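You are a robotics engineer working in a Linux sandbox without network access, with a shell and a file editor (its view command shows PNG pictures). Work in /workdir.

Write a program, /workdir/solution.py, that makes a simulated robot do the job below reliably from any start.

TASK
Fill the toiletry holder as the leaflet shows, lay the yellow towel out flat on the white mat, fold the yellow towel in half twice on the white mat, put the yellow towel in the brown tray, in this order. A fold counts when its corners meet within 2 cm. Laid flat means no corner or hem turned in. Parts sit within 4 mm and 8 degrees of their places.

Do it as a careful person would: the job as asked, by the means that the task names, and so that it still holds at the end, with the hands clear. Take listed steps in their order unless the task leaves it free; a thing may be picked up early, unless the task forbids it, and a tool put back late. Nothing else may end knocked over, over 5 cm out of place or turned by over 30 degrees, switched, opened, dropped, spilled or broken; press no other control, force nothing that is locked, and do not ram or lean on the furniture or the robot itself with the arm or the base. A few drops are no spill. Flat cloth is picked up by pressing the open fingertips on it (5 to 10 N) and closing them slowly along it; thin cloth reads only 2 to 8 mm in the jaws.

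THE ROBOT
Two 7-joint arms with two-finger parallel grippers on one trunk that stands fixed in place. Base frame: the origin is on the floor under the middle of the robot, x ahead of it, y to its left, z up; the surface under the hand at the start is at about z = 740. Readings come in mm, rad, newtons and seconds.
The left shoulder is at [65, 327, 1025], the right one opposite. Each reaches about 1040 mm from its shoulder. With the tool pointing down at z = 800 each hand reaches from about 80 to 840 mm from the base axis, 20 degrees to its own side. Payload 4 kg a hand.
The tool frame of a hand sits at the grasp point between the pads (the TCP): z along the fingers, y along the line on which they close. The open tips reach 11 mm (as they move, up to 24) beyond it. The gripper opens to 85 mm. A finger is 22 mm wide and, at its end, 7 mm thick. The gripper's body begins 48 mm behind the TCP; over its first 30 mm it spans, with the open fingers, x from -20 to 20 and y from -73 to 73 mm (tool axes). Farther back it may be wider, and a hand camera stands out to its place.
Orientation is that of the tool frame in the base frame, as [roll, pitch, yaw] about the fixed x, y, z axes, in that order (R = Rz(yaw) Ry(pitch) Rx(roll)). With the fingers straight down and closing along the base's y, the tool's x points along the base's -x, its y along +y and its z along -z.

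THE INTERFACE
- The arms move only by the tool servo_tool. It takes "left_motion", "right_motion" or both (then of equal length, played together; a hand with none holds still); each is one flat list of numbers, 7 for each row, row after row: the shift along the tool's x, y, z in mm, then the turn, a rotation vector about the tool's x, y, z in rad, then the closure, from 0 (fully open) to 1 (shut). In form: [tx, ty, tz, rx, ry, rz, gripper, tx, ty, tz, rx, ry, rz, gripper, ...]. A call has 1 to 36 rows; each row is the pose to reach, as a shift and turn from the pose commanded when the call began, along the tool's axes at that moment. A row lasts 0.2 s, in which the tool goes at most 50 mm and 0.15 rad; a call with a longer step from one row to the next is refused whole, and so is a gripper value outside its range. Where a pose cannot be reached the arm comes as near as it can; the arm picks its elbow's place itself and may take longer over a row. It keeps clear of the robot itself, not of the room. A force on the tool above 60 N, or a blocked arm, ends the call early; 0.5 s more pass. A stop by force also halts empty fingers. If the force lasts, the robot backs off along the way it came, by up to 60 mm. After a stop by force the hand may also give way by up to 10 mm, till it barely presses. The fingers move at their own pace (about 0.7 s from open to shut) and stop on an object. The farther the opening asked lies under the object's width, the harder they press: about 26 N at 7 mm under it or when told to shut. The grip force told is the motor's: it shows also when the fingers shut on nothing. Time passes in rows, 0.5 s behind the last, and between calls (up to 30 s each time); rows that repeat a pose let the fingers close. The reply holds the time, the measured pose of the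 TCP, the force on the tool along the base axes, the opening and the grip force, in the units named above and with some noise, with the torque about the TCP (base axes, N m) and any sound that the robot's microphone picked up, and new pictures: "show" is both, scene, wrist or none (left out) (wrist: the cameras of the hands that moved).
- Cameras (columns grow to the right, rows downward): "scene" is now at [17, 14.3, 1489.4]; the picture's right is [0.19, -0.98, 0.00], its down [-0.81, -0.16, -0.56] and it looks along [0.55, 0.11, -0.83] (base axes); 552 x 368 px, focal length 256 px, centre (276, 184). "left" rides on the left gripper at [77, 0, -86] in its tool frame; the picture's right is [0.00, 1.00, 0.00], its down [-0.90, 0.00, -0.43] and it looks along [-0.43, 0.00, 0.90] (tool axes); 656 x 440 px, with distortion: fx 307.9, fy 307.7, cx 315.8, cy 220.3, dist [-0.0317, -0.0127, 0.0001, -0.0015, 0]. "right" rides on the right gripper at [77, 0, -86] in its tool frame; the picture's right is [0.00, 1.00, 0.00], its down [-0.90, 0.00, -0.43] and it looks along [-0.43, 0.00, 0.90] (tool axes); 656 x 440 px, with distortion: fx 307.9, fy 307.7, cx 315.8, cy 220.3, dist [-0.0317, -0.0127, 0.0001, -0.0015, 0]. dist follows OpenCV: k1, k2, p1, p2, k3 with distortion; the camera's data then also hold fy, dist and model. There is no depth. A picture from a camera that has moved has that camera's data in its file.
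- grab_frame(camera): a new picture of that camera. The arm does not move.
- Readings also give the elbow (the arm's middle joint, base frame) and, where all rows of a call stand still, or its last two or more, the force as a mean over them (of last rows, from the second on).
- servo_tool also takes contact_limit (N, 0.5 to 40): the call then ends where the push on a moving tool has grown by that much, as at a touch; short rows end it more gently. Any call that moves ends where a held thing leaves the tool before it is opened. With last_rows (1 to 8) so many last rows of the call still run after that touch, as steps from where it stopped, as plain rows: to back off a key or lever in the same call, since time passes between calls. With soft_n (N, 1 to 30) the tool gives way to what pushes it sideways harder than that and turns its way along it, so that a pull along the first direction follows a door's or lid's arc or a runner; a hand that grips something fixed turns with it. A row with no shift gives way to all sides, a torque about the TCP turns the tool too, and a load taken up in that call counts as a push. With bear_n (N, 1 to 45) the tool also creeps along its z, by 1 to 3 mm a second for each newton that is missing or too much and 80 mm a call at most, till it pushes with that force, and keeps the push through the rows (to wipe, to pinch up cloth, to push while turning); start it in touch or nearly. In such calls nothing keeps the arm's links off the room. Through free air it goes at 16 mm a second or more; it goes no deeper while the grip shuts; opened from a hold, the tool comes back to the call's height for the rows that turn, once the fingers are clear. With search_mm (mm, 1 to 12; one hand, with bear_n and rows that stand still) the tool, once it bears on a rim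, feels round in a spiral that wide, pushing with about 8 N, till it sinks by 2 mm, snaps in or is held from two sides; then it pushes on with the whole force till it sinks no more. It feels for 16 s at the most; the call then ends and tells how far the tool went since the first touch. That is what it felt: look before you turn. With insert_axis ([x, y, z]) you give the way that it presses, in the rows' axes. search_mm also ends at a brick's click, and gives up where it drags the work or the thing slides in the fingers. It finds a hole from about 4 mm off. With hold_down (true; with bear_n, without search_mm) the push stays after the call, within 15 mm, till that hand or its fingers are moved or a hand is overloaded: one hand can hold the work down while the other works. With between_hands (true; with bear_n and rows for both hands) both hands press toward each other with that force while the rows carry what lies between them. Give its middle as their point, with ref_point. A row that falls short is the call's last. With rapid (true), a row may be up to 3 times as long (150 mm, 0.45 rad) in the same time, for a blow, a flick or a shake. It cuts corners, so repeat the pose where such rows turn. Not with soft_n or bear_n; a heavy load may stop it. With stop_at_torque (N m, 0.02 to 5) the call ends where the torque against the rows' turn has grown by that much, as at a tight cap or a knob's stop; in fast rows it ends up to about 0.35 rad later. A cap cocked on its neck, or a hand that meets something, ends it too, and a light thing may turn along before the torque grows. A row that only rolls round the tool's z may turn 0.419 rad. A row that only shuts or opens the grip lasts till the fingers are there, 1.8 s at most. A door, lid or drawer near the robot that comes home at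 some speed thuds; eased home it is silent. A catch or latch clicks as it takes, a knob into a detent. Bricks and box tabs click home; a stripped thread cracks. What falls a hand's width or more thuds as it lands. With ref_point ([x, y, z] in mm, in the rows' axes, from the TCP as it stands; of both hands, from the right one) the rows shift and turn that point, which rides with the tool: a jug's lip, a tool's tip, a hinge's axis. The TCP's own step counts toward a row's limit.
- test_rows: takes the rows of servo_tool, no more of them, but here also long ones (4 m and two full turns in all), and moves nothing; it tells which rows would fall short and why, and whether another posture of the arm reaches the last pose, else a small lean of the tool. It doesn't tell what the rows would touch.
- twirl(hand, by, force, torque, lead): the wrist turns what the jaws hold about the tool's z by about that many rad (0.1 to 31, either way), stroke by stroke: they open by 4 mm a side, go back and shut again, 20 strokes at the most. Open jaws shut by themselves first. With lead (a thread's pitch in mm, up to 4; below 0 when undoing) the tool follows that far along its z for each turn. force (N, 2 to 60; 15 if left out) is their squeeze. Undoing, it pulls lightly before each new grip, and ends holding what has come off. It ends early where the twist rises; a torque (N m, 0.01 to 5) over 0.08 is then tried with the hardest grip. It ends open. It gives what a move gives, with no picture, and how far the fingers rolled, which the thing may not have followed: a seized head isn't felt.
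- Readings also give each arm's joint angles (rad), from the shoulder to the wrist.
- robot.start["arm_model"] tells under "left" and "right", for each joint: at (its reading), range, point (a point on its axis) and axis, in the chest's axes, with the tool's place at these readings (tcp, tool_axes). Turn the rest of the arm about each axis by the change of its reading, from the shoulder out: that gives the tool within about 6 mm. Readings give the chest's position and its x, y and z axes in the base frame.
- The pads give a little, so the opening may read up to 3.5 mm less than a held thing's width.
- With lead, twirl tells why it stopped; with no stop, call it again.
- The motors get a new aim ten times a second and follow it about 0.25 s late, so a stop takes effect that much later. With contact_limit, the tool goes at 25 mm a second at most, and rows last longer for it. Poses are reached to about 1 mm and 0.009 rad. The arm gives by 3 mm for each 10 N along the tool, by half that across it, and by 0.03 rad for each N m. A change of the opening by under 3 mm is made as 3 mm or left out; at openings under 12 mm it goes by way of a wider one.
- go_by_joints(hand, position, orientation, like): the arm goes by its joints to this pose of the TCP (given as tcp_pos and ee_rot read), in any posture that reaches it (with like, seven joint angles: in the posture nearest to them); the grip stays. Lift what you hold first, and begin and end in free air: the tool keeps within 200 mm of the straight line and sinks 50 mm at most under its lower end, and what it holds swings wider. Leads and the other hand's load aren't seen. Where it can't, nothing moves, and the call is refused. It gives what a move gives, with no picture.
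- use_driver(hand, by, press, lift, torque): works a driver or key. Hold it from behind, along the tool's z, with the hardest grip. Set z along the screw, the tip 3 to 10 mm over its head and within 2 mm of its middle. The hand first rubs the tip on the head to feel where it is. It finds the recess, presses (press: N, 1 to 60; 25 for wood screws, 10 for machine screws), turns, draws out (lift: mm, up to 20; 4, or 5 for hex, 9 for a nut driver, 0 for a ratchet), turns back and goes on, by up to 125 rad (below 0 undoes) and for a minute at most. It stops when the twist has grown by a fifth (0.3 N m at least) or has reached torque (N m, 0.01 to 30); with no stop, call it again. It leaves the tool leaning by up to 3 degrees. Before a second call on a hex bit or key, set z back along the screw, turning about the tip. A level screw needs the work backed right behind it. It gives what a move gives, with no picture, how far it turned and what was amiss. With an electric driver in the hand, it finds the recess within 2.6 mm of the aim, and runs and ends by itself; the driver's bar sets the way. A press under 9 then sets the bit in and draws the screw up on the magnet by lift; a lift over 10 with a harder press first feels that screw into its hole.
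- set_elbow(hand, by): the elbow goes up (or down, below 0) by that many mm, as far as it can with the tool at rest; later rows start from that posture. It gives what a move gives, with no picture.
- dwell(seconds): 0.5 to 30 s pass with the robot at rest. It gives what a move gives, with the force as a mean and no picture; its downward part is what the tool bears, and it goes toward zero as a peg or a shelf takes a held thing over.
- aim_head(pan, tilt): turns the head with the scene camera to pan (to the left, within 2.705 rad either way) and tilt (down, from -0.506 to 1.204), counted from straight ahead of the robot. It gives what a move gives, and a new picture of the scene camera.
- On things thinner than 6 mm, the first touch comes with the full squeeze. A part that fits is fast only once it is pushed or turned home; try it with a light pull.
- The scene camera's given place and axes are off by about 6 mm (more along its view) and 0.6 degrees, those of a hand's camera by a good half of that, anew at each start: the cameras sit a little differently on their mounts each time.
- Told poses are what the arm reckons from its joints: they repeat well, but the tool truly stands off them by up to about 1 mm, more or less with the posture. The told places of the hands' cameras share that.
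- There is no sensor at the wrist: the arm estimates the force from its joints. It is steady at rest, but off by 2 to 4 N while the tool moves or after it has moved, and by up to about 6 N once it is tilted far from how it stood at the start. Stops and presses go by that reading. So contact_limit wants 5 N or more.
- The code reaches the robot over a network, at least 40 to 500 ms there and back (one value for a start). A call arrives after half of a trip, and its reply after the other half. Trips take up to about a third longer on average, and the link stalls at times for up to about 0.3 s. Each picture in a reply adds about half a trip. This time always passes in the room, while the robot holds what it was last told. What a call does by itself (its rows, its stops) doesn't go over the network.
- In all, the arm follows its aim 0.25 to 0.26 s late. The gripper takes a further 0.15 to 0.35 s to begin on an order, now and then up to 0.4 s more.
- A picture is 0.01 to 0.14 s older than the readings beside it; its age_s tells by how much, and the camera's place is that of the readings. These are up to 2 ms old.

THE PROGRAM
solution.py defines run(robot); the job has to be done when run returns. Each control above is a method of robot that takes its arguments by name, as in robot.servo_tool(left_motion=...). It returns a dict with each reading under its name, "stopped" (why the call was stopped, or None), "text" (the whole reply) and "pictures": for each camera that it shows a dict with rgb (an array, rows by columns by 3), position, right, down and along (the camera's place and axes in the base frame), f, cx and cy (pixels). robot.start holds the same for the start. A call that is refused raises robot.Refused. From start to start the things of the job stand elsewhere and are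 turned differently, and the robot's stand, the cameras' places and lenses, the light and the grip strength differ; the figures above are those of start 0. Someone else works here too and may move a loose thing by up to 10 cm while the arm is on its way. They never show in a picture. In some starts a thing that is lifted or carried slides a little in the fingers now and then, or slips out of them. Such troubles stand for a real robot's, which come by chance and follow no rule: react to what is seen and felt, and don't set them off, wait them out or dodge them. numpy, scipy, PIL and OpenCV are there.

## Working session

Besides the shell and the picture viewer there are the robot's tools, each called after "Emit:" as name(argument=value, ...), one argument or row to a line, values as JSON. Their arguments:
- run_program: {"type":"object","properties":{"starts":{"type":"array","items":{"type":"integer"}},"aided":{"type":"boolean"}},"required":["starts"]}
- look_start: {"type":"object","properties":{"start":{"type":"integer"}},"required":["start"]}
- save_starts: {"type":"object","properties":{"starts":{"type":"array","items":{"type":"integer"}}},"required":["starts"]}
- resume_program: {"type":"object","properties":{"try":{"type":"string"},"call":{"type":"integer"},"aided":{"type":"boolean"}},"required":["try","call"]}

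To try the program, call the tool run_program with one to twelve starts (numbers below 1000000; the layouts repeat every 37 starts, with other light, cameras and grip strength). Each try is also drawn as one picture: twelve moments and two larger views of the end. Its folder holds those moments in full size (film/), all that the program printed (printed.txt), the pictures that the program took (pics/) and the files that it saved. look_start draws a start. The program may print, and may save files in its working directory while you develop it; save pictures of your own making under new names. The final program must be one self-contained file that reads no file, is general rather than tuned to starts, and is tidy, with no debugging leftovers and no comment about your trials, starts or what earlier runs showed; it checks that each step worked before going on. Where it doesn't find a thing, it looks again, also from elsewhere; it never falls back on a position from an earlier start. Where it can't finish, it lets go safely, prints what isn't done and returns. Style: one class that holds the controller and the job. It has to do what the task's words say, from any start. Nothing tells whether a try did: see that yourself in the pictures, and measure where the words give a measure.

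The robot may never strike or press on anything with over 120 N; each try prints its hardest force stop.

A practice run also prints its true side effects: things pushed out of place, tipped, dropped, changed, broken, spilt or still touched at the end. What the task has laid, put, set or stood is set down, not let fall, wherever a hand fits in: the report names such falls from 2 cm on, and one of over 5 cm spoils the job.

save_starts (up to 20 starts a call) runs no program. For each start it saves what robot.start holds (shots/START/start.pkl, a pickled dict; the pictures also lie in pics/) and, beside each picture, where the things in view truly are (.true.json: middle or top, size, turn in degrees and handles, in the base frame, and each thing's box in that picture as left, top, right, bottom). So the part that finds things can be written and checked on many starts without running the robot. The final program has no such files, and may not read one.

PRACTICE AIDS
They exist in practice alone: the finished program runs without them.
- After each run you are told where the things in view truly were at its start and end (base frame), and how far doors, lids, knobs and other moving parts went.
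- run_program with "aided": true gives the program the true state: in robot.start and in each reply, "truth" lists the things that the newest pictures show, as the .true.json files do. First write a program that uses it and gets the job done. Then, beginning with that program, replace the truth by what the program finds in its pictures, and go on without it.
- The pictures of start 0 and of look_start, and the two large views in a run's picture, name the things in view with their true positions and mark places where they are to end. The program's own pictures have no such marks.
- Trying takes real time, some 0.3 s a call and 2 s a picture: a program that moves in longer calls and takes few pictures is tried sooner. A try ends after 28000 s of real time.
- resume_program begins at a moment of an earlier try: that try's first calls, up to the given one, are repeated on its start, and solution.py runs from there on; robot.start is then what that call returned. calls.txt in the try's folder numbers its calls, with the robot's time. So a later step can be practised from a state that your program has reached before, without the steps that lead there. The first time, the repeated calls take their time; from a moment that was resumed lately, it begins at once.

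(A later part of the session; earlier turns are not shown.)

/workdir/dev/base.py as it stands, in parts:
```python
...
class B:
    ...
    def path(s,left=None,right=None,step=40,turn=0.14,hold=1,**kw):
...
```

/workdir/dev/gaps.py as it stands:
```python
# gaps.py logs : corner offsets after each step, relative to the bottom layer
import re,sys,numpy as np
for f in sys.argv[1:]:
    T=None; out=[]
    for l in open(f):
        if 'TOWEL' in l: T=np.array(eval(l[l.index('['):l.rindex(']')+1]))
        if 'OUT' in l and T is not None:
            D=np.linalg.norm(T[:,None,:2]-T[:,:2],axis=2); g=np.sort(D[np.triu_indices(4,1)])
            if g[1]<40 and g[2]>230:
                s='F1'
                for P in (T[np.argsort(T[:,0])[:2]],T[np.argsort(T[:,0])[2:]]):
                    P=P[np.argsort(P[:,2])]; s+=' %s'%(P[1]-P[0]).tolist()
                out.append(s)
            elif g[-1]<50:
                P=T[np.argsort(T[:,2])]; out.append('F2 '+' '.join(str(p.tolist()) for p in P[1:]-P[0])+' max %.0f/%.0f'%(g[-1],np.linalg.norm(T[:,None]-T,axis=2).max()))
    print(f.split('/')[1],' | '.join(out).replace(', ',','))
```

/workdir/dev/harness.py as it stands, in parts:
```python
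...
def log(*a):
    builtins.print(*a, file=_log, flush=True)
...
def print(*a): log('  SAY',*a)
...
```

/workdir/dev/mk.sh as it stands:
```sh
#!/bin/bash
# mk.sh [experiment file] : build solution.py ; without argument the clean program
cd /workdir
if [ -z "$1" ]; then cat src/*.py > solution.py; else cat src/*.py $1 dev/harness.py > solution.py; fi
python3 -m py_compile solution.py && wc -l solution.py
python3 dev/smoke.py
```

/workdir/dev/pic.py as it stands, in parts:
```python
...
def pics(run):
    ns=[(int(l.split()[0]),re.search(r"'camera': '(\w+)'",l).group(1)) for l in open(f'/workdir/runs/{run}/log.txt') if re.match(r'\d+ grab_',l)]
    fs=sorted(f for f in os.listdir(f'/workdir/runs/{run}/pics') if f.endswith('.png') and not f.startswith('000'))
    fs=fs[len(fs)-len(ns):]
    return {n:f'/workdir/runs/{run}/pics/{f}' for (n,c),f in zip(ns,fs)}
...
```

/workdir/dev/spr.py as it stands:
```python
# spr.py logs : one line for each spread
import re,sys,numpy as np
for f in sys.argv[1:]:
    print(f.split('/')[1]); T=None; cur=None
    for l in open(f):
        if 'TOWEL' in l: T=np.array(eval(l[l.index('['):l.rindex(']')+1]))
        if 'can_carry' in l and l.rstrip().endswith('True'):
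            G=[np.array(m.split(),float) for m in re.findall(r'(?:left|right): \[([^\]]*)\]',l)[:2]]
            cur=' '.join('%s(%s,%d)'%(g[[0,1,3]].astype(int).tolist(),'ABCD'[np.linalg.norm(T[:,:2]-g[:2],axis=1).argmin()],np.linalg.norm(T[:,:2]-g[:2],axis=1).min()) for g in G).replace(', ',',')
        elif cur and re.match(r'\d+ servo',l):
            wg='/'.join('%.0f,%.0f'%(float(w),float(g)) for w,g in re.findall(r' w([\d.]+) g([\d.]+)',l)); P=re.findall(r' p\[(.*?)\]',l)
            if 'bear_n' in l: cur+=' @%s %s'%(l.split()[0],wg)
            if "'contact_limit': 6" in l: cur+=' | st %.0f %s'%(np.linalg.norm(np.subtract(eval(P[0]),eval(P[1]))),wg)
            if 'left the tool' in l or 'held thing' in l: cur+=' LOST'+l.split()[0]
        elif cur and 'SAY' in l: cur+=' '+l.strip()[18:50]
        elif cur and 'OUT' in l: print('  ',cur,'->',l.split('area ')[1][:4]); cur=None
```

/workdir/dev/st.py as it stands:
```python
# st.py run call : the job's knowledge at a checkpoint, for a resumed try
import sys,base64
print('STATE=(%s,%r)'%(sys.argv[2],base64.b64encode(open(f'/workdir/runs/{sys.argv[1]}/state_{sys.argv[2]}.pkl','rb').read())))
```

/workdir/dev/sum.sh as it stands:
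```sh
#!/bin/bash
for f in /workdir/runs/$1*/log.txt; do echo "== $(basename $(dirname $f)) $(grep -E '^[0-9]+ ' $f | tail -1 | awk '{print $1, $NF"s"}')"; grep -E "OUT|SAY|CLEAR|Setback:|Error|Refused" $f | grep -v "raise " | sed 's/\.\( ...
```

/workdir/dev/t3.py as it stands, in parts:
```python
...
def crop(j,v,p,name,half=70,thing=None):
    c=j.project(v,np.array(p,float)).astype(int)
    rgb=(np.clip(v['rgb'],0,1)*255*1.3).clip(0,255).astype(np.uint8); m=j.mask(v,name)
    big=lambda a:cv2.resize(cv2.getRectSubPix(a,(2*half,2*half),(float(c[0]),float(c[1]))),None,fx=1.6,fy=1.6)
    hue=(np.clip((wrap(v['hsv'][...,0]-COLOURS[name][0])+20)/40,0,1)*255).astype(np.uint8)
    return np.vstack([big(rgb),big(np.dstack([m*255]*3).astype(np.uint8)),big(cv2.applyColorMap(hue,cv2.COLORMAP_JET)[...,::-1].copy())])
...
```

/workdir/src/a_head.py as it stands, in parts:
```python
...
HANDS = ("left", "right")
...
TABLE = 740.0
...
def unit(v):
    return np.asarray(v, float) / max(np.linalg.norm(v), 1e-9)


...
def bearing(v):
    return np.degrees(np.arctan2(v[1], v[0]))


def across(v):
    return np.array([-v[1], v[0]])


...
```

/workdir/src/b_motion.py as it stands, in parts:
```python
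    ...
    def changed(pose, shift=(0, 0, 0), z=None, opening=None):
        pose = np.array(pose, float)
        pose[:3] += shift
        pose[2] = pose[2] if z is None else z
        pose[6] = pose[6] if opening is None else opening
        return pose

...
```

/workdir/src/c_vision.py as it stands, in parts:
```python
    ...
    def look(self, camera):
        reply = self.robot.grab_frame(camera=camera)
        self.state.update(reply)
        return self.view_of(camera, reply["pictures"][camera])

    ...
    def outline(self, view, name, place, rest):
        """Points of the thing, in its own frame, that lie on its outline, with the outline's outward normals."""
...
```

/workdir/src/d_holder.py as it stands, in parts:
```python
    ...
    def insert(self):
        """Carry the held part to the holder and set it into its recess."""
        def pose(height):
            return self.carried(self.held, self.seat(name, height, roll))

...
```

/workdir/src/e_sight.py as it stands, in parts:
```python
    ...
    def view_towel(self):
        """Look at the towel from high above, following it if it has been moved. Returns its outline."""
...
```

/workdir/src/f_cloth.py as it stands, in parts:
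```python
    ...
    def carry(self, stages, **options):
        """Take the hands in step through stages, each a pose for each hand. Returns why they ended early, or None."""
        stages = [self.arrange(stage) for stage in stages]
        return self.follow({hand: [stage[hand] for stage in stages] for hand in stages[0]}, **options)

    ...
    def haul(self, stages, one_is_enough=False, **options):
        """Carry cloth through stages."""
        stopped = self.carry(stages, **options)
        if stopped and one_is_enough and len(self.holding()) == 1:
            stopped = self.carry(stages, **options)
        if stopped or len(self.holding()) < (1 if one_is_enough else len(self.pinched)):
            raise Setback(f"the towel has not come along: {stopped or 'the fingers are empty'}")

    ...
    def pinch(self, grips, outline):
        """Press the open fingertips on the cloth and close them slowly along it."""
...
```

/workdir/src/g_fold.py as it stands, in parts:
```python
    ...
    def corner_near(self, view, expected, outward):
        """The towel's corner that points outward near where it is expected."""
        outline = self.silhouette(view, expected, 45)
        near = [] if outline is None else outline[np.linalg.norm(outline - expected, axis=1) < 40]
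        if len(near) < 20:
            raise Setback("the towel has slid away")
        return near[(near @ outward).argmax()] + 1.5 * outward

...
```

```bash
cd /workdir; dev/sum.sh 053 190; python3 dev/gaps.py runs/053*/log.txt; python3 dev/spr.py runs/053*/log.txt
```

```text
== 053_start10 246 1351s
 CLEAR from 115 room 99
 CLEARED room 99 {[518.5 342.2 755.4] yaw -84.6 tilt 0.9 score 0.85 support 0.87}
 OUT from 136 area 0.43 box [158 340] fill 0.68 rel [ -90 -350] hems [159 278 93 298] tips [ 5 28 17 8 29 13 25] folds None gaps [110,115,248,265,286,340] open 0.46
 OUT from 154 area 0.61 box [316 200] fill 0.81 rel [ -2 -51] hems [261 197 284 194] tips [13 15 5 4 36 9] folds None gaps [143,195,282,283,314,342] open 0.64
 OUT from 171 area 0.90 box [286 296] fill 0.89 rel [ -5 -27] hems [287 276 286 293] tips [ 1 4 58 11 5] folds None gaps [275,283,285,290,400,401] open 0.95
 OUT from 188 area 0.95 box [301 295] fill 0.90 rel [ 8 -34] hems [286 292 286 284] tips [ 1 5 57 6 3] folds 0 gaps [285,285,286,291,399,412] open 1.0
 OUT from 205 area 0.50 box [308 149] fill 0.93 rel [ 10 -98] hems [292 142 300 147] tips [ 8 8 9 28 7] folds 1 gaps [9,20,277,285,290,298] open 0.53
 OUT from 222 area 0.26 box [156 155] fill 0.91 rel [ 74 -94] hems [156 149 144 152] tips [ 6 12 16 3] folds 2 gaps [6,8,13,15,16,20] open 0.29
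 OUT from 238 area 0.22 box [139 159] fill 0.83 rel [ 123 -354] hems [113 153 138 148] tips [61 9 6 19 56 4] folds None gaps [4,7,9,11,14,14] open 0.23
 SAY Done.
== 053_start14 220 1254s
 CLEAR from 115 room 230
 CLEARED room 230 {[522.5 421 754.4] yaw -82.8 tilt 0.1 score 0.72 support 0.92}
 OUT from 124 area 0.43 box [163 331] fill 0.67 rel [-102 -348] hems [162 276 136 263] tips [ 5 28 17 7 30 10 23] folds None gaps [111,115,247,265,286,340] open 0.46
 OUT from 143 area 0.79 box [297 247] fill 0.90 rel [ -8 -15] hems [289 222 286 243] tips [ 3 7 29 13 5] folds None gaps [158,218,281,288,318,360] open 0.81
 OUT from 162 area 0.97 box [293 295] fill 0.94 rel [ -3 -15] hems [283 291 284 283] tips [5 5 5 4] folds 0 gaps [282,282,282,290,397,406] open 1.0
 OUT from 179 area 0.51 box [307 149] fill 0.93 rel [ -0 -79] hems [292 143 300 144] tips [ 6 7 6 25 18] folds 1 gaps [9,16,277,284,290,297] open 0.53
 OUT from 196 area 0.26 box [159 153] fill 0.89 rel [ 62 -74] hems [158 154 137 148] tips [ 6 8 21 8] folds 2 gaps [3,6,7,10,12,13] open 0.28
 OUT from 212 area 0.25 box [148 158] fill 0.91 rel [ 106 -313] hems [147 148 140 152] tips [ 6 4 23 9] folds 2 gaps [11,15,17,17,26,27] open 0.25
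 SAY Done.
== 053_start3 199 994s
 CLEAR from 115 room 244
 CLEARED room 244 {[474.4 493.2 754.3] yaw -98.1 tilt 0.2 score 0.81 support 0.96}
 OUT from 124 area 0.43 box [163 328] fill 0.68 rel [ -88 -406] hems [163 274 134 263] tips [ 5 27 16 11 31 12 23] folds None gaps [111,116,248,265,286,340] open 0.46
 OUT from 141 area 0.97 box [298 295] fill 0.92 rel [-5 9] hems [289 292 286 287] tips [2 4 4 6] folds 0 gaps [285,285,288,292,405,408] open 1.0
 OUT from 158 area 0.52 box [306 157] fill 0.92 rel [ -1 -63] hems [297 149 296 147] tips [ 3 7 2 31 18] folds 1 gaps [10,14,280,290,291,301] open 0.55
 OUT from 175 area 0.27 box [154 157] fill 0.93 rel [ 80 -61] hems [148 148 146 156] tips [ 7 6 6 10] folds 2 gaps [7,14,15,16,18,23] open 0.28
 OUT from 191 area 0.23 box [140 160] fill 0.88 rel [ 108 -336] hems [128 151 139 144] tips [11 3 16 4] folds None gaps [8,12,18,24,24,31] open 0.23
 SAY Done.
== 053_start7 232 1241s
 CLEAR from 115 room 165
 CLEARED room 165 {[576.7 314.2 755.6] yaw 84.1 tilt 0.8 score 0.84 support 0.89}
 OUT from 136 area 0.43 box [159 339] fill 0.67 rel [ -89 -407] hems [161 276 95 297] tips [ 5 28 15 10 30 12 21] folds None gaps [111,115,248,265,285,340] open 0.46
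 OUT from 153 area 0.80 box [298 262] fill 0.87 rel [ -2 -17] hems [288 224 292 260] tips [ 3 14 3 6] folds None gaps [162,238,282,286,316,372] open 0.83
 OUT from 171 area 0.97 box [294 297] fill 0.93 rel [-21 -10] hems [282 278 285 293] tips [4 3 3 3] folds 0 gaps [276,280,285,291,397,404] open 0.99
 OUT from 188 area 0.51 box [307 149] fill 0.93 rel [-20 -81] hems [293 141 301 149] tips [ 5 7 8 13] folds 1 gaps [9,18,276,284,288,296] open 0.53
 OUT from 206 area 0.27 box [158 152] fill 0.94 rel [ 45 -87] hems [157 150 144 141] tips [ 5 3 20 31] folds 2 gaps [8,8,10,10,12,18] open 0.28
 OUT from 224 area 0.25 box [147 161] fill 0.90 rel [ 198 -345] hems [138 153 144 145] tips [27 6 5 24 34] folds 2 gaps [8,11,14,17,19,19] open 0.25
 SAY Done.
053_start10 F1 [13,-15,13] [8,5,12] | F2 [18,-8,5] [7,3,5] [12,6,25] max 20/28 | F2 [-5,-7,6] [3,-14,11] [-6,-3,24] max 14/25
053_start14 F1 [13,-9,13] [7,5,15] | F2 [6,3,6] [10,-6,11] [0,3,20] max 13/20 | F2 [26,6,5] [24,-11,10] [11,-3,23] max 27/28
053_start3 F1 [11,-8,14] [10,-2,8] | F2 [23,0,3] [7,-2,4] [14,11,22] max 23/28 | F2 [31,4,0] [8,-1,5] [21,11,18] max 31/31
053_start7 F1 [12,-13,11] [8,5,15] | F2 [7,4,5] [8,-6,10] [-5,6,20] max 18/21 | F2 [0,14,6] [8,15,11] [-11,16,19] max 19/27
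053_start10
   [459,-60,5](D,33) [360,-126,16](A,30) @145 9,23/6,10 | st 147 8,20/5,28 -> 0.61
   [402,193,-4](D,29) [655,137,-11](C,29) @164 6,6/6,7 -> 0.90
   [407,257,78](A,27) [410,-8,-87](B,31) @181 6,7/6,6 -> 0.95
053_start14
   [569,-111,2](D,35) [466,-171,14](A,30) @135 8,26/6,9 | st 230 8,22/4,41 -> 0.79
   [486,-12,-5](A,29) [751,-12,0](B,30) @153 6,6/6,11 -> 0.97
053_start3
   [526,-110,4](D,36) [426,-171,16](A,29) @133 7,25/6,15 | st 237 5,41/4,41 -> 0.97
053_start7
   [553,-212,6](D,37) [455,-276,17](A,30) @145 6,9/6,5 | st 246 5,22/4,22 -> 0.80
   [750,-61,-1](B,29) [485,-64,-4](A,27) @163 6,5/6,6 -> 0.97
```

```bash
cd /workdir && cat dev/fl.py; python3 dev/fl.py 1 runs/053*; python3 dev/fl.py 2 runs/053*
```

```text
# fl.py fold runs : in-jaw length per fold
import re,sys,numpy as np
k=int(sys.argv[1])
for run in sys.argv[2:]:
    L=open(f'/workdir/runs/{run}/log.txt').read().split('\n'); T=None; on=False
    for l in L:
        if 'TOWEL' in l:
            T=np.array(eval(l[l.index('['):l.rindex(']')+1]))
            if on and S: S[-1]['T']=T
        m=re.match(r'(\d+) servo.*? l n\d+ p(\[.*?\]).*? w([\d.]+).*? r n\d+ p(\[.*?\]).*? w([\d.]+)',l)
        if m and on: S.append(dict(n=m[1],P=np.array([eval(m[2]),eval(m[4])])-[0,0,24],w=(float(m[3]),float(m[5])),T=T,bear='bear' in l))
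        if 'OUT' in l:
            if on:
                on=False
                try:
                    ib=[i for i,s in enumerate(S) if s['bear']][0]; io=[i for i,s in enumerate(S) if i>ib and s['w'][0]>30][0]
                    T0=S[0]['T']; a=1 if k==1 else 0; sg=-1 if k==1 else 1; b=1-a
                    if k==1: o=np.argsort(T0[:,1]); top=sorted(o[2:],key=lambda i:-T0[i,0]); bot=sorted(o[:2],key=lambda i:-T0[i,0]); hs=[0,1]
                    else: o=np.argsort(T0[:,0]); top=sorted(o[:2],key=lambda i:T0[i,2]); bot=sorted(o[2:],key=lambda i:T0[i,2]); hs=[1,1]
                    f=lambda v:'%3d'%round(sg*v); s=''
                    for h,t,bo in zip(hs,top,bot):
                        land=S[io-1]
                        s+=' | pinch%s drag%s w%2d short%s L%s slide%s =>%s lat hand%3d corner%3d'%(f(S[ib-1]['P'][h,a]-T0[t,a]),f(T0[bo,a]-S[ib+1]['T'][bo,a]),land['w'][h],f(land['T'][bo,a]-land['P'][h,a]),f(T[t,a]-land['P'][h,a]),f(T[bo,a]-land['T'][bo,a]),f(T[t,a]-T[bo,a]),land['P'][h,b]-land['T'][bo,b]-(S[ib-1]['P'][h,b]-T0[t,b]),T[t,b]-T[bo,b])
                    print(run[:3]+run[9:].ljust(6),s)
                except Exception as e: print(run,'-',e)
            if 'folds %d'%(k-1) in l: on=True; S=[]Traceback (most recent call last):
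  File "/workdir/dev/fl.py", line 5, in <module>
    L=open(f'/workdir/runs/{run}/log.txt').read().split('\n'); T=None; on=False
      ~~~~^^^^^^^^^^^^^^^^^^^^^^^^^^^^^^^^
FileNotFoundError: [Errno 2] No such file or directory: '/workdir/runs/runs/053_start10/log.txt'
Traceback (most recent call last):
  File "/workdir/dev/fl.py", line 5, in <module>
    L=open(f'/workdir/runs/{run}/log.txt').read().split('\n'); T=None; on=False
      ~~~~^^^^^^^^^^^^^^^^^^^^^^^^^^^^^^^^
FileNotFoundError: [Errno 2] No such file or directory: '/workdir/runs/runs/053_start10/log.txt'
```

```bash
cd /workdir && cat dev/ftr.py; python3 dev/ftr.py 1 runs/053_start10; cat dev/x_t.py | head -40; cat dev/pic.py | head -30; cat dev/v.py | head -20
```

```text
# ftr.py run fold : true corners through a fold, relative to the goal corners
import re,sys,numpy as np
for run in sys.argv[2:]:
    k=int(sys.argv[1]); L=open(f'/workdir/runs/{run}/log.txt').read().split('\n'); T=None; on=False; print(run)
    for l in L:
        if 'TOWEL' in l:
            T=np.array(eval(l[l.index('['):l.rindex(']')+1]))
            if on and last: 
                print('  %-4s'%last[0],'hands',' '.join(str((p-o).round().astype(int).tolist()) for p,o in zip(last[1],O)),last[2],'| top',' '.join(str((T[i]-o).astype(int).tolist()) for i,o in zip(top,OT)),'| bot',' '.join(str((T[i]-o).astype(int).tolist()) for i,o in zip(bot,OT))); last=None
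        m=re.match(r'(\d+) servo.*? l n\d+ p(\[.*?\]).*? w([\d.]+).*? r n\d+ p(\[.*?\]).*? w([\d.]+)',l)
        if m and on:
            last=(m[1],[np.array(eval(m[2]))-[0,0,24],np.array(eval(m[4]))-[0,0,24]],'w%.0f/%.0f'%(float(m[3]),float(m[5])))
        if 'OUT' in l:
            if on: break
            if 'folds %d'%(k-1) in l:
                on=True; last=None
                if k==1:
                    o=np.argsort(T[:,1]); top=sorted(o[2:],key=lambda i:-T[i,0]); bot=sorted(o[:2],key=lambda i:-T[i,0]); O=OT=[T[i]*[1,1,0]+[0,0,740] for i in bot]
                else:
                    o=np.argsort(T[:,0]); top=sorted(o[:2],key=lambda i:T[i,2]); bot=sorted(o[2:],key=lambda i:T[i,2]); OT=O=[T[bot[0]]*[1,1,0]+[0,0,740]]*2
                print('   start top',[(T[i]-o).tolist() for i,o in zip(top,OT)])
TRACE=[]
def rel(j,o,tag):
    T=np.array(j.robot.truth['yellow towel']['own_corners']); m,ax,sd=j.box(o); T=T[ORDER] if 'ORDER' in globals() else T
    log('  REL',tag,'box',sd.round(),'area %.3f'%(j.area(o)/290**2),((T[1:,:2]-T[0,:2])@ax.T).round().astype(int).tolist(),(T[:,2]-740).tolist())
def move(j,outline,variant):
    over,=variant
    def stage(s, z, lean, opening=0.0):
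        point = middle + s * way - 10 * across(way)
        return {"right": np.array([*point, TABLE + z, bearing(way) - 90, *(lean * way), opening])}
    def now(tag): 
        j.look('right'); T=np.array(j.robot.truth['yellow towel']['own_corners'])[ORDER]; log('  REL   ',tag,(T[1:]-T[0]).astype(int).tolist())
    middle, (way, _), _ = j.box(outline)
    j.make_room("right")
    j.pinch(stage(-25, 14, 0, 76), outline); now('pinched')
    j.haul([stage(-25, 125, 0)], step=20); now('hang')
    middle=j.seen['mat']['place'][:2]+[30,-40]; way=heading(0)
    j.haul([stage(30, 125, 0)], step=18)
    j.haul([stage(30, 85, 0), stage(-15, 47, -over/2), stage(-35, 29, -over)], step=18); now('laid')
    j.haul([stage(-25, 18, 0)], step=18); now('down')
    j.carry([stage(-25, 18, 0, 80)] * 3, rest=0)
    j.move({'right':[j.changed(j.pose('right'),z=900)]},step=20); j.towel=middle
def main(j):
    global ORDER
    log('CLEARED'); o=j.view_towel(); ORDER=np.argsort(np.array(j.robot.truth['yellow towel']['own_corners'])[:,2]); rel(j,o,'start')
    for v in ((30,),(30,),(0,)):
        move(j,o,v); o=j.view_towel(); rel(j,o,v)
import sys,re,os
def pics(run):
    ns=[(int(l.split()[0]),re.search(r"'camera': '(\w+)'",l).group(1)) for l in open(f'/workdir/runs/{run}/log.txt') if re.match(r'\d+ grab_',l)]
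    fs=sorted(f for f in os.listdir(f'/workdir/runs/{run}/pics') if f.endswith('.png') and not f.startswith('000'))
    fs=fs[len(fs)-len(ns):]
    return {n:f'/workdir/runs/{run}/pics/{f}' for (n,c),f in zip(ns,fs)}
if __name__=='__main__':
    P=pics(sys.argv[1]); print(' '.join(P[int(a)] for a in sys.argv[2:]) if sys.argv[2:] else P)
import sys,numpy as np
from PIL import Image,ImageDraw
# usage: v.py out cols scale rot files...
out,cols,sc,rot=sys.argv[1],int(sys.argv[2]),float(sys.argv[3]),int(sys.argv[4])
ims=[]
for f in sys.argv[5:]:
    i=Image.open(f).convert('RGB')
    if rot and 'scene' not in f: i=i.rotate(rot)
    i=i.resize((int(i.width*sc),int(i.height*sc)),Image.BICUBIC); ImageDraw.Draw(i).text((3,3),'/'.join(f.split('/')[-3:]),fill=(255,0,0)); ims.append(i)
w=max(i.width for i in ims);h=max(i.height for i in ims)
M=Image.new('RGB',(w*cols,h*((len(ims)+cols-1)//cols)))
for k,i in enumerate(ims): M.paste(i,((k%cols)*w,(k//cols)*h))
M.save(out)Traceback (most recent call last):
  File "/workdir/dev/ftr.py", line 4, in <module>
    k=int(sys.argv[1]); L=open(f'/workdir/runs/{run}/log.txt').read().split('\n'); T=None; on=False; print(run)
                          ~~~~^^^^^^^^^^^^^^^^^^^^^^^^^^^^^^^^
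FileNotFoundError: [Errno 2] No such file or directory: '/workdir/runs/runs/053_start10/log.txt'
```

```bash
cd /workdir && R=$(ls runs | grep ^053); python3 dev/fl.py 1 $R; python3 dev/fl.py 2 $R; python3 dev/ftr.py 1 053_start10;  python3 dev/ftr.py 2 053_start3
```

```text
05310      | pinch 13 drag 14 w 4 short 32 L 28 slide  0 => -5 lat hand  7 corner  8 | pinch 14 drag 11 w 4 short 32 L 47 slide  0 => 15 lat hand 12 corner 13
05314      | pinch 14 drag 12 w 4 short 35 L 30 slide  0 => -5 lat hand  2 corner  7 | pinch 14 drag 10 w 4 short 28 L 37 slide  0 =>  9 lat hand 13 corner 13
0533       | pinch 13 drag 14 w 4 short 32 L 34 slide  0 =>  2 lat hand  5 corner 10 | pinch 14 drag 12 w 3 short 32 L 38 slide -2 =>  8 lat hand 14 corner 11
0537       | pinch 14 drag  0 w 4 short 36 L 31 slide  0 => -5 lat hand  3 corner  8 | pinch 13 drag 18 w 4 short 30 L 43 slide  0 => 13 lat hand 11 corner 12
05310      | pinch 15 drag 10 w 6 short 27 L 40 slide  1 => 12 lat hand  7 corner  6 | pinch  2 drag 11 w 6 short 33 L 46 slide  2 => 11 lat hand -9 corner-11
05314      | pinch 12 drag  8 w 3 short 32 L 32 slide  0 =>  0 lat hand  5 corner  3 | pinch -1 drag  9 w 3 short 38 L 42 slide  1 =>  4 lat hand -7 corner -9
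0533       | pinch 15 drag 12 w 2 short 32 L 64 slide 18 => 14 lat hand  6 corner 11 | pinch  4 drag 14 w 2 short 40 L 73 slide 17 => 16 lat hand  0 corner  2
0537       | pinch 11 drag 15 w 4 short 36 L 32 slide  1 => -5 lat hand  3 corner  6 | pinch -1 drag 16 w 4 short 43 L 45 slide  1 =>  1 lat hand-14 corner-10
053_start10
   start top [[0, 291, 5], [-1, 285, 5]]
  196  hands [-10, 278, 4] [13, 271, 4] w38/38 | top [-1, 291, 6] [-1, 284, 6] | bot [0, 0, 6] [0, 0, 5]
  197  hands [-8, 276, 4] [14, 270, 5] w6/6 | top [1, 275, 7] [0, 270, 6] | bot [2, 14, 6] [-3, 11, 5]
  198  hands [-9, 276, 4] [14, 271, 5] w4/5 | top [1, 275, 8] [1, 270, 6] | bot [3, 14, 6] [-3, 11, 5]
  199  hands [-10, 82, 77] [13, 80, 77] w4/4 | top [-1, 84, 81] [-2, 81, 80] | bot [2, 15, 6] [-3, 11, 5]
  202  hands [0, 46, 19] [23, 43, 20] w4/4 | top [9, 48, 22] [9, 44, 22] | bot [2, 14, 5] [-3, 11, 5]
  203  hands [0, 47, 19] [22, 43, 19] w50/50 | top [9, 26, 28] [18, 28, 53] | bot [2, 14, 5] [-3, 11, 5]
  204  hands [0, -14, 40] [23, -18, 40] w50/50 | top [10, 19, 17] [10, -4, 18] | bot [2, 14, 5] [-3, 11, 5]
053_start3
   start top [[-291, -3, 6], [-280, -11, 20]]
  166  hands [-276, 118, 8] [-276, 0, 8] w38/37 | top [-291, -3, 3] [-279, -15, 12] | bot [0, 0, 5] [10, -2, 13]
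  167  hands [-272, 116, 7] [-274, 3, 6] w9/5 | top [-273, 1, 3] [-273, -8, 25] | bot [-12, -1, 5] [-4, -3, 12]
  168  hands [-272, 116, 7] [-273, 3, 8] w9/3 | top [-272, 2, 4] [-272, -7, 26] | bot [-12, -2, 5] [-4, -4, 12]
  169  hands [-77, 127, 77] [-75, 10, 76] w9/3 | top [-125, 54, 44] [-74, 0, 94] | bot [-18, -1, 5] [-11, -3, 12]
  172  hands [-50, 126, 28] [-51, 7, 28] w9/3 | top [-93, 32, 28] [-50, -3, 47] | bot [-19, -2, 5] [-11, -4, 12]
  173  hands [-50, 126, 28] [-50, 7, 28] w50/50 | top [-109, 40, 29] [-27, -2, 50] | bot [-19, -2, 5] [-11, -4, 12]
  174  hands [14, 129, 50] [12, 11, 49] w50/50 | top [1, 34, 60] [22, 0, 8] | bot [-1, 0, 5] [6, -2, 9]
  175  hands [13, 128, 158] [11, 11, 159] w50/50 | top [13, 11, 27] [22, 0, 8] | bot [-1, 0, 5] [6, -2, 9]
```

```bash
cd /workdir && ls -lt dev | head -70; ls *.md notes* 2>/dev/null
```

```text
total 13776
-rw-r--r-- 1 agent agent     120 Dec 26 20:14 x_all.py
-rw-r--r-- 1 agent agent     119 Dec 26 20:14 x_tow.py
-rw-r--r-- 1 agent agent    1290 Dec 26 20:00 x_g.py
-rw-r--r-- 1 agent agent    1513 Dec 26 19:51 x_t.py
-rw-r--r-- 1 agent agent    1812 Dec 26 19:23 fl.py
-rw-r--r-- 1 agent agent    1490 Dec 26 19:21 ftr.py
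-rw-r--r-- 1 agent agent     160 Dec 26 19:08 x_f.py
-rw-r--r-- 1 agent agent    1190 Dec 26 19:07 spr.py
-rw-r--r-- 1 agent agent     373 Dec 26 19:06 grips.py
-rw-r--r-- 1 agent agent     839 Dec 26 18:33 t9.py
-rw-r--r-- 1 agent agent     131 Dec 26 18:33 sub.py
-rw-r--r-- 1 agent agent    1061 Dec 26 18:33 ort.py
-rw-r--r-- 1 agent agent    1964 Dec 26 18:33 t8.py
-rw-r--r-- 1 agent agent    4723 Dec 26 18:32 harness.py
-rw-r--r-- 1 agent agent     882 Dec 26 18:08 gaps.py
-rwxr-xr-x 1 agent agent     289 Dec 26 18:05 lg.sh
-rwxr-xr-x 1 agent agent     286 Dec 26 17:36 mk.sh
-rw-r--r-- 1 agent agent    1355 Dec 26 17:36 smoke.py
-rwxr-xr-x 1 agent agent     292 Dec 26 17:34 sum.sh
-rw-r--r-- 1 agent agent     220 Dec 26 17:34 st.py
-rw-r--r-- 1 agent agent    1247 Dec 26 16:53 res.py
-rw-r--r-- 1 agent agent     929 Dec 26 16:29 t7.py
-rw-r--r-- 1 agent agent     796 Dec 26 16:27 t6.py
-rw-r--r-- 1 agent agent    1062 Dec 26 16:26 t5.py
-rw-r--r-- 1 agent agent     740 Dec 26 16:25 t4.py
-rw-r--r-- 1 agent agent     981 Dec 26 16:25 t3.py
-rw-r--r-- 1 agent agent     923 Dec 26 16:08 x_top.py
-rw-r--r-- 1 agent agent     981 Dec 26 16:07 t2.py
-rw-r--r-- 1 agent agent    1518 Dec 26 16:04 t1.py
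-rw-r--r-- 1 agent agent     638 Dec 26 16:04 off.py
-rw-r--r-- 1 agent agent     799 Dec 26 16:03 slides.py
-rw-r--r-- 1 agent agent     517 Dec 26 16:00 pic.py
-rw-r--r-- 1 agent agent    1282 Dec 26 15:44 tv4.py
-rw-r--r-- 1 agent agent 1909562 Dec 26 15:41 a.png
-rw-r--r-- 1 agent agent    1701 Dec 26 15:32 tv3.py
-rw-r--r-- 1 agent agent     800 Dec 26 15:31 tv2.py
-rw-r--r-- 1 agent agent    2107 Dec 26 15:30 tv.py
-rw-r--r-- 1 agent agent    3197 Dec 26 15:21 col3.py
-rw-r--r-- 1 agent agent    1614 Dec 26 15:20 bg.py
-rw-r--r-- 1 agent agent     451 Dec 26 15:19 col2.py
-rw-r--r-- 1 agent agent    1189 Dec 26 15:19 col.py
-rw-r--r-- 1 agent agent     937 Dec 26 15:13 hg.py
-rw-r--r-- 1 agent agent     786 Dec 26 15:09 e4.py
-rw-r--r-- 1 agent agent    1348 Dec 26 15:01 e3.py
-rw-r--r-- 1 agent agent    2291 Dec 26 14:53 e2.py
-rw-r--r-- 1 agent agent    5942 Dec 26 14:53 base.py
-rw-r--r-- 1 agent agent    2055 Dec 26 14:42 e1.py
-rw-r--r-- 1 agent agent    1232 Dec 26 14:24 cam.py
-rwxr-xr-x 1 agent agent     122 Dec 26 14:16 p.sh
-rwxr-xr-x 1 agent agent     176 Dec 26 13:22 last.sh
-rw-r--r-- 1 agent agent     659 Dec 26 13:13 leaf.py
-rw-r--r-- 1 agent agent 1546355 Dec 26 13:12 b.png
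-rw-r--r-- 1 agent agent     634 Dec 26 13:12 v.py
-rw-r--r-- 1 agent agent  307383 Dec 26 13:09 m36.png
-rw-r--r-- 1 agent agent 3176133 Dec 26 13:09 m24.png
-rw-r--r-- 1 agent agent 3432921 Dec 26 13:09 m12.png
-rw-r--r-- 1 agent agent 3495732 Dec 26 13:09 m0.png
-rw-r--r-- 1 agent agent     677 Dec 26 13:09 mont.py
```

```bash
cd /workdir && python3 dev/st.py 046_start2 42 > /tmp/st.py; cat > dev/x_r.py <<'EOF'
TRACE=[]
def fold(self, outline, layers, V):
        def stage(points, z, lean, opening=0.0):
            poses = {hand: np.array([*point, TABLE + z, bearing(way) + 90, *(lean * way), opening])
                     for hand, point in zip(HANDS, points)}
            if layers == 2:
                poses["left"][4:6] -= 12 * across(way)
                poses["right"][3:6] += [-180, *(12 * across(way))]
            return poses
        def snap():
            for h in HANDS: self.look(h)
        inset, short, shear, lean = {1: (12, 32, 11, 0), 2: (19, 38, -1, 10)}[layers]
        level = 9 + 10 * layers
        left, right, right_goal, left_goal = np.roll(self.corners(outline), -1 - layers, 0)
        way = unit(left_goal + right_goal - left - right) if layers == 1 else unit(left_goal - left)
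        inward = np.array([[-1], [1]]) * across(way)
        if layers == 2:  # the open side of the strip has no single corner
            end = outline[(outline - left) @ inward[0] > 100]
            right = left + 146 * inward[0] + np.percentile((end - left) @ way, 3) * way
        starts = np.array([left, right]) + inset * inward
        goals = starts + (np.array([left_goal, right_goal]) - starts) @ way[:, None] * way
        self.pinch(stage(starts + 16 * way, 4 * layers, 3 + 3 * layers, 38), outline); snap()
        self.haul([stage(starts + share * (goals - starts), z, tilt)
                   for share, z, tilt in ((0.07, 35, 6), (0.27, 80, 5), (0.51, 125, 0), (0.72, 85, 0))], step=20, rest=2)
        corners = np.array([self.corner_near(self.look(hand), goal, way - side)
                            for hand, goal, side in zip(HANDS, (left_goal, right_goal), inward)])
        aside = (corners - [left, right]).mean(0) if layers == 1 else corners[0] - left_goal
        goals += ((corners - goals) @ way)[:, None] * way + (shear + aside @ across(way)) * across(way)
        points = goals - short * way
        self.haul([stage(points - 10 * way, level + 15, lean / 2), stage(points, level, lean)], step=20); snap()
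        V(self, stage, points, way, level, lean, snap)
        self.carry([{hand: self.changed(self.pose(hand), z=900) for hand in HANDS}])
        self.towel = (3 * goals + starts).mean(0) / 4
def pinned(self, stage, points, way, level, lean, snap):
    z=level-7
    self.carry([stage(points, z, lean)],step=4)
    self.carry([stage(points + o/2*way, z, lean, o) for o in (10,20,30)],rest=2); snap()
    self.carry([stage(points + o/2*way, z, lean, o) for o in (40,50,60,70)],rest=2); snap()
    self.robot.dwell(seconds=2)
    self.carry([stage(points + 35*way, z+25, lean, 70)],step=5); snap()
def main(j):
    log('CLEARED')
    fold(j,j.view_towel(),1,pinned)
    j.view_towel()
EOF
dev/mk.sh "/tmp/st.py dev/x_r.py"
```

```text
1494 solution.py
smoke ok: servo_tool
```

Emit:
resume_program(
  try="046_start2",
  call=42,
  aided=true,
)

```text
start 2: the program ran to its end; ended at 163 s after 33 calls; force stops 0; side effects: none; picture: runs/054_start2/film.png
truly, at the start (base frame, mm): toiletry holder middle [404.0, 402.0, 754.0], turned -101.0 degrees; orange hair wash bottle middle [669.0, 343.0, 783.0], turned 16.0 degrees; green hair balm bottle middle [597.0, 391.0, 783.0], turned 157.0 degrees; blue shower gel bottle middle [451.0, 589.0, 783.0], turned 10.0 degrees; purple hand cream bottle middle [576.0, 561.0, 783.0], turned -25.0 degrees; red bath foam bottle middle [680.0, 470.0, 783.0], turned -89.0 degrees; pink soap bar middle [505.0, 535.0, 762.0], turned 165.0 degrees; yellow towel middle [424.0, -325.0, 752.0], its own corners [[338.0, -226.0, 743.0], [426.0, -498.0, 745.0], [502.0, -411.0, 743.0], [425.0, -158.0, 761.0]], 46% lying open; white mat top [530.0, 100.0, 742.0], turned -90.0 degrees; brown tray top [691.0, -243.0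, 745.0], turned -59.0 degrees; toiletry leaflet middle [881.0, 290.0, 873.0], turned -104.0 degrees
truly, at the end (base frame, mm): toiletry holder middle [404.0, 402.0, 754.0], turned -101.0 degrees; orange hair wash bottle middle [669.0, 343.0, 783.0], turned 16.0 degrees; green hair balm bottle middle [597.0, 391.0, 783.0], turned 157.0 degrees; blue shower gel bottle middle [451.0, 589.0, 783.0], turned 10.0 degrees; purple hand cream bottle middle [576.0, 561.0, 783.0], turned -25.0 degrees; red bath foam bottle middle [680.0, 470.0, 783.0], turned -89.0 degrees; pink soap bar middle [505.0, 535.0, 762.0], turned 165.0 degrees; yellow towel middle [530.0, 40.0, 748.0], its own corners [[381.0, -34.0, 746.0], [669.0, -23.0, 745.0], [678.0, -22.0, 753.0], [395.0, -34.0, 760.0]], 52% lying open; white mat top [530.0, 100.0, 742.0], turned -90.0 degrees; brown tray top [691.0, -243.0, 745.0], turned -59.0 degrees
```

```bash
cd /workdir && python3 dev/ftr.py 1 054_start2; python3 dev/pic.py 054_start2 | tr ',' '\n' | awk -F: '{printf "%s ", $1}'
```

```text
054_start2
   start top [[-17, 292, 5], [-16, 282, 8]]
  51   hands [-27, 276, 4] [-3, 271, 4] w6/6 | top [-14, 275, 5] [-13, 269, 7] | bot [0, 13, 5] [-2, 8, 5]
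  52   hands [-27, 276, 4] [-2, 271, 4] w4/5 | top [-14, 275, 5] [-13, 269, 7] | bot [0, 13, 5] [-2, 8, 5]
  55   hands [-19, 84, 76] [6, 78, 78] w4/4 | top [-6, 85, 78] [-5, 78, 82] | bot [1, 15, 5] [-2, 8, 5]
  58   hands [-6, 45, 20] [19, 40, 19] w4/4 | top [7, 47, 21] [8, 40, 23] | bot [0, 14, 5] [-3, 8, 5]
  61   hands [-6, 45, 12] [18, 39, 12] w4/4 | top [7, 47, 14] [8, 39, 16] | bot [0, 14, 5] [-5, 10, 5]
  62   hands [-5, 30, 11] [20, 24, 12] w30/30 | top [8, 19, 22] [9, 13, 24] | bot [-1, 12, 5] [-4, 9, 5]
  65   hands [-5, 10, 13] [20, 6, 12] w71/71 | top [7, 12, 13] [9, 8, 20] | bot [-2, 11, 5] [-5, 8, 6]
{45  47  48  53  54  56  57  59  60  63  64  66  67  70  71  75 
```

```bash
cd /workdir && cat > dev/crop.py <<'EOF'
# crop.py cols run:n,n,... : the part of hand pictures round the fingertips
import sys,re; sys.path.insert(0,'/workdir/dev')
from pic import pics
from PIL import Image,ImageDraw
import os
cols=int(sys.argv[1]); B=eval(os.environ.get('B','(176,130,456,340)')); K=float(os.environ.get('K',1.3)); ims=[]
for a in sys.argv[2:]:
    run,ns=a.split(':'); P=pics(run)
    for n in ns.split(','):
        i=Image.open(P[int(n)]).convert('RGB').crop(B); i=i.resize((int(i.width*K),int(i.height*K)),Image.BICUBIC); ImageDraw.Draw(i).text((3,3),run[:3]+run[9:]+':'+n,fill=(255,0,0)); ims.append(i)
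w,h=ims[0].size; M=Image.new('RGB',(w*cols,h*((len(ims)+cols-1)//cols)))
for k,i in enumerate(ims): M.paste(i,((k%cols)*w,(k//cols)*h))
M.save('/tmp/a.png')
EOF
B="(186,180,446,380)" K=1.15 python3 dev/crop.py 5 054_start2:53,59,63,66,70,54,60,64,67,71
```

```text
(no output)
```

View /tmp/a.png

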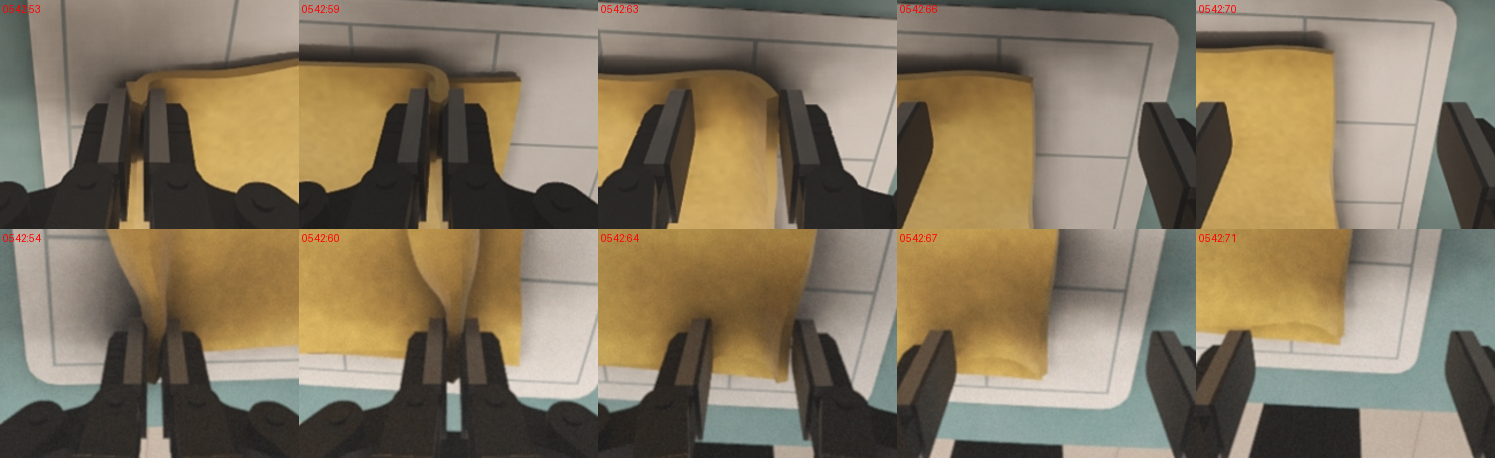

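```bash
cd /workdir && cat > dev/ttr.py <<'EOF'
# ttr.py run first last : corners relative to the right hand's tips, along the hand's way
import re,sys,numpy as np
run,a,b=sys.argv[1],int(sys.argv[2]),int(sys.argv[3]); T=None; last=None; o=None
yaw=np.radians(float(sys.argv[4])) if len(sys.argv)>4 else 0
def show():
    global o
    n,p,w,f=last
    if o is None: o=np.argsort(T[:,2])
    R=np.array([[np.cos(yaw),np.sin(yaw)],[-np.sin(yaw),np.cos(yaw)]])
    print(n,'z%d w%.0f F%.0f'%(p[2]-764,w,f),' '.join(str([*((t[:2]-p[:2])@R.T).round().astype(int).tolist(),int(t[2]-740)]) for t in T[o]).replace(', ',','))
for l in open(f'/workdir/runs/{run}/log.txt'):
    if 'TOWEL' in l: T=np.array(eval(l[l.index('['):l.rindex(']')+1]))
    elif re.match(r'\d+ ',l):
        if last: show(); last=None
        m=re.match(r'(\d+) servo.*? r n\d+ p(\[.*?\]) F(\[.*?\]) w([\d.]+)',l)
        if m and a<=int(m[1])<=b: last=(m[1],np.array(eval(m[2])),float(m[4]),eval(m[3])[2])
EOF
python3 dev/ttr.py 053_start14 199 212 4; python3 dev/ttr.py 053_start3 178 191 -3
```

```text
201 z75 w76 F-1 [88,-50,5] [94,-48,11] [97,-57,16] [88,-47,25]
203 z38 w76 F-0 [90,-52,5] [96,-50,11] [100,-59,16] [90,-49,25]
204 z13 w76 F0 [91,-52,5] [97,-49,11] [100,-58,17] [91,-49,25]
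205 z13 w17 F7 [64,-51,5] [70,-48,12] [73,-58,15] [54,-41,44]
206 z13 w17 F7 [64,-51,5] [70,-48,12] [73,-58,15] [54,-41,44]
207 z118 w17 F-1 [-2,-49,37] [19,-39,44] [31,-62,58] [39,-51,75]
208 z124 w17 F-2 [15,-53,45] [34,-41,54] [42,-63,69] [50,-50,88]
210 z23 w16 F2 [49,-56,8] [75,-51,14] [70,-69,19] [61,-57,30]
211 z30 w80 F0 [50,-57,8] [77,-53,13] [74,-70,19] [61,-61,31]
212 z161 w80 F-1 [47,-51,8] [74,-47,13] [70,-64,18] [58,-55,31]
180 z76 w76 F1 [84,-34,5] [107,-33,8] [92,-35,9] [98,-22,27]
182 z38 w76 F0 [83,-34,5] [106,-33,8] [91,-36,9] [97,-23,27]
183 z14 w76 F1 [84,-35,5] [108,-34,8] [92,-36,9] [98,-23,27]
184 z15 w17 F8 [57,-39,5] [79,-38,8] [64,-40,10] [63,-26,37]
185 z15 w17 F8 [57,-39,5] [79,-38,8] [64,-40,10] [63,-26,37]
186 z120 w16 F0 [15,-52,68] [34,-48,52] [29,-52,68] [50,-35,75]
187 z123 w16 F1 [14,-56,74] [32,-55,60] [26,-57,75] [49,-45,84]
189 z24 w16 F3 [45,-65,9] [75,-60,8] [52,-65,13] [64,-53,26]
190 z29 w80 F2 [52,-64,8] [83,-58,8] [60,-64,13] [73,-52,26]
191 z160 w80 F0 [49,-59,8] [80,-54,8] [57,-60,13] [69,-47,26]
```

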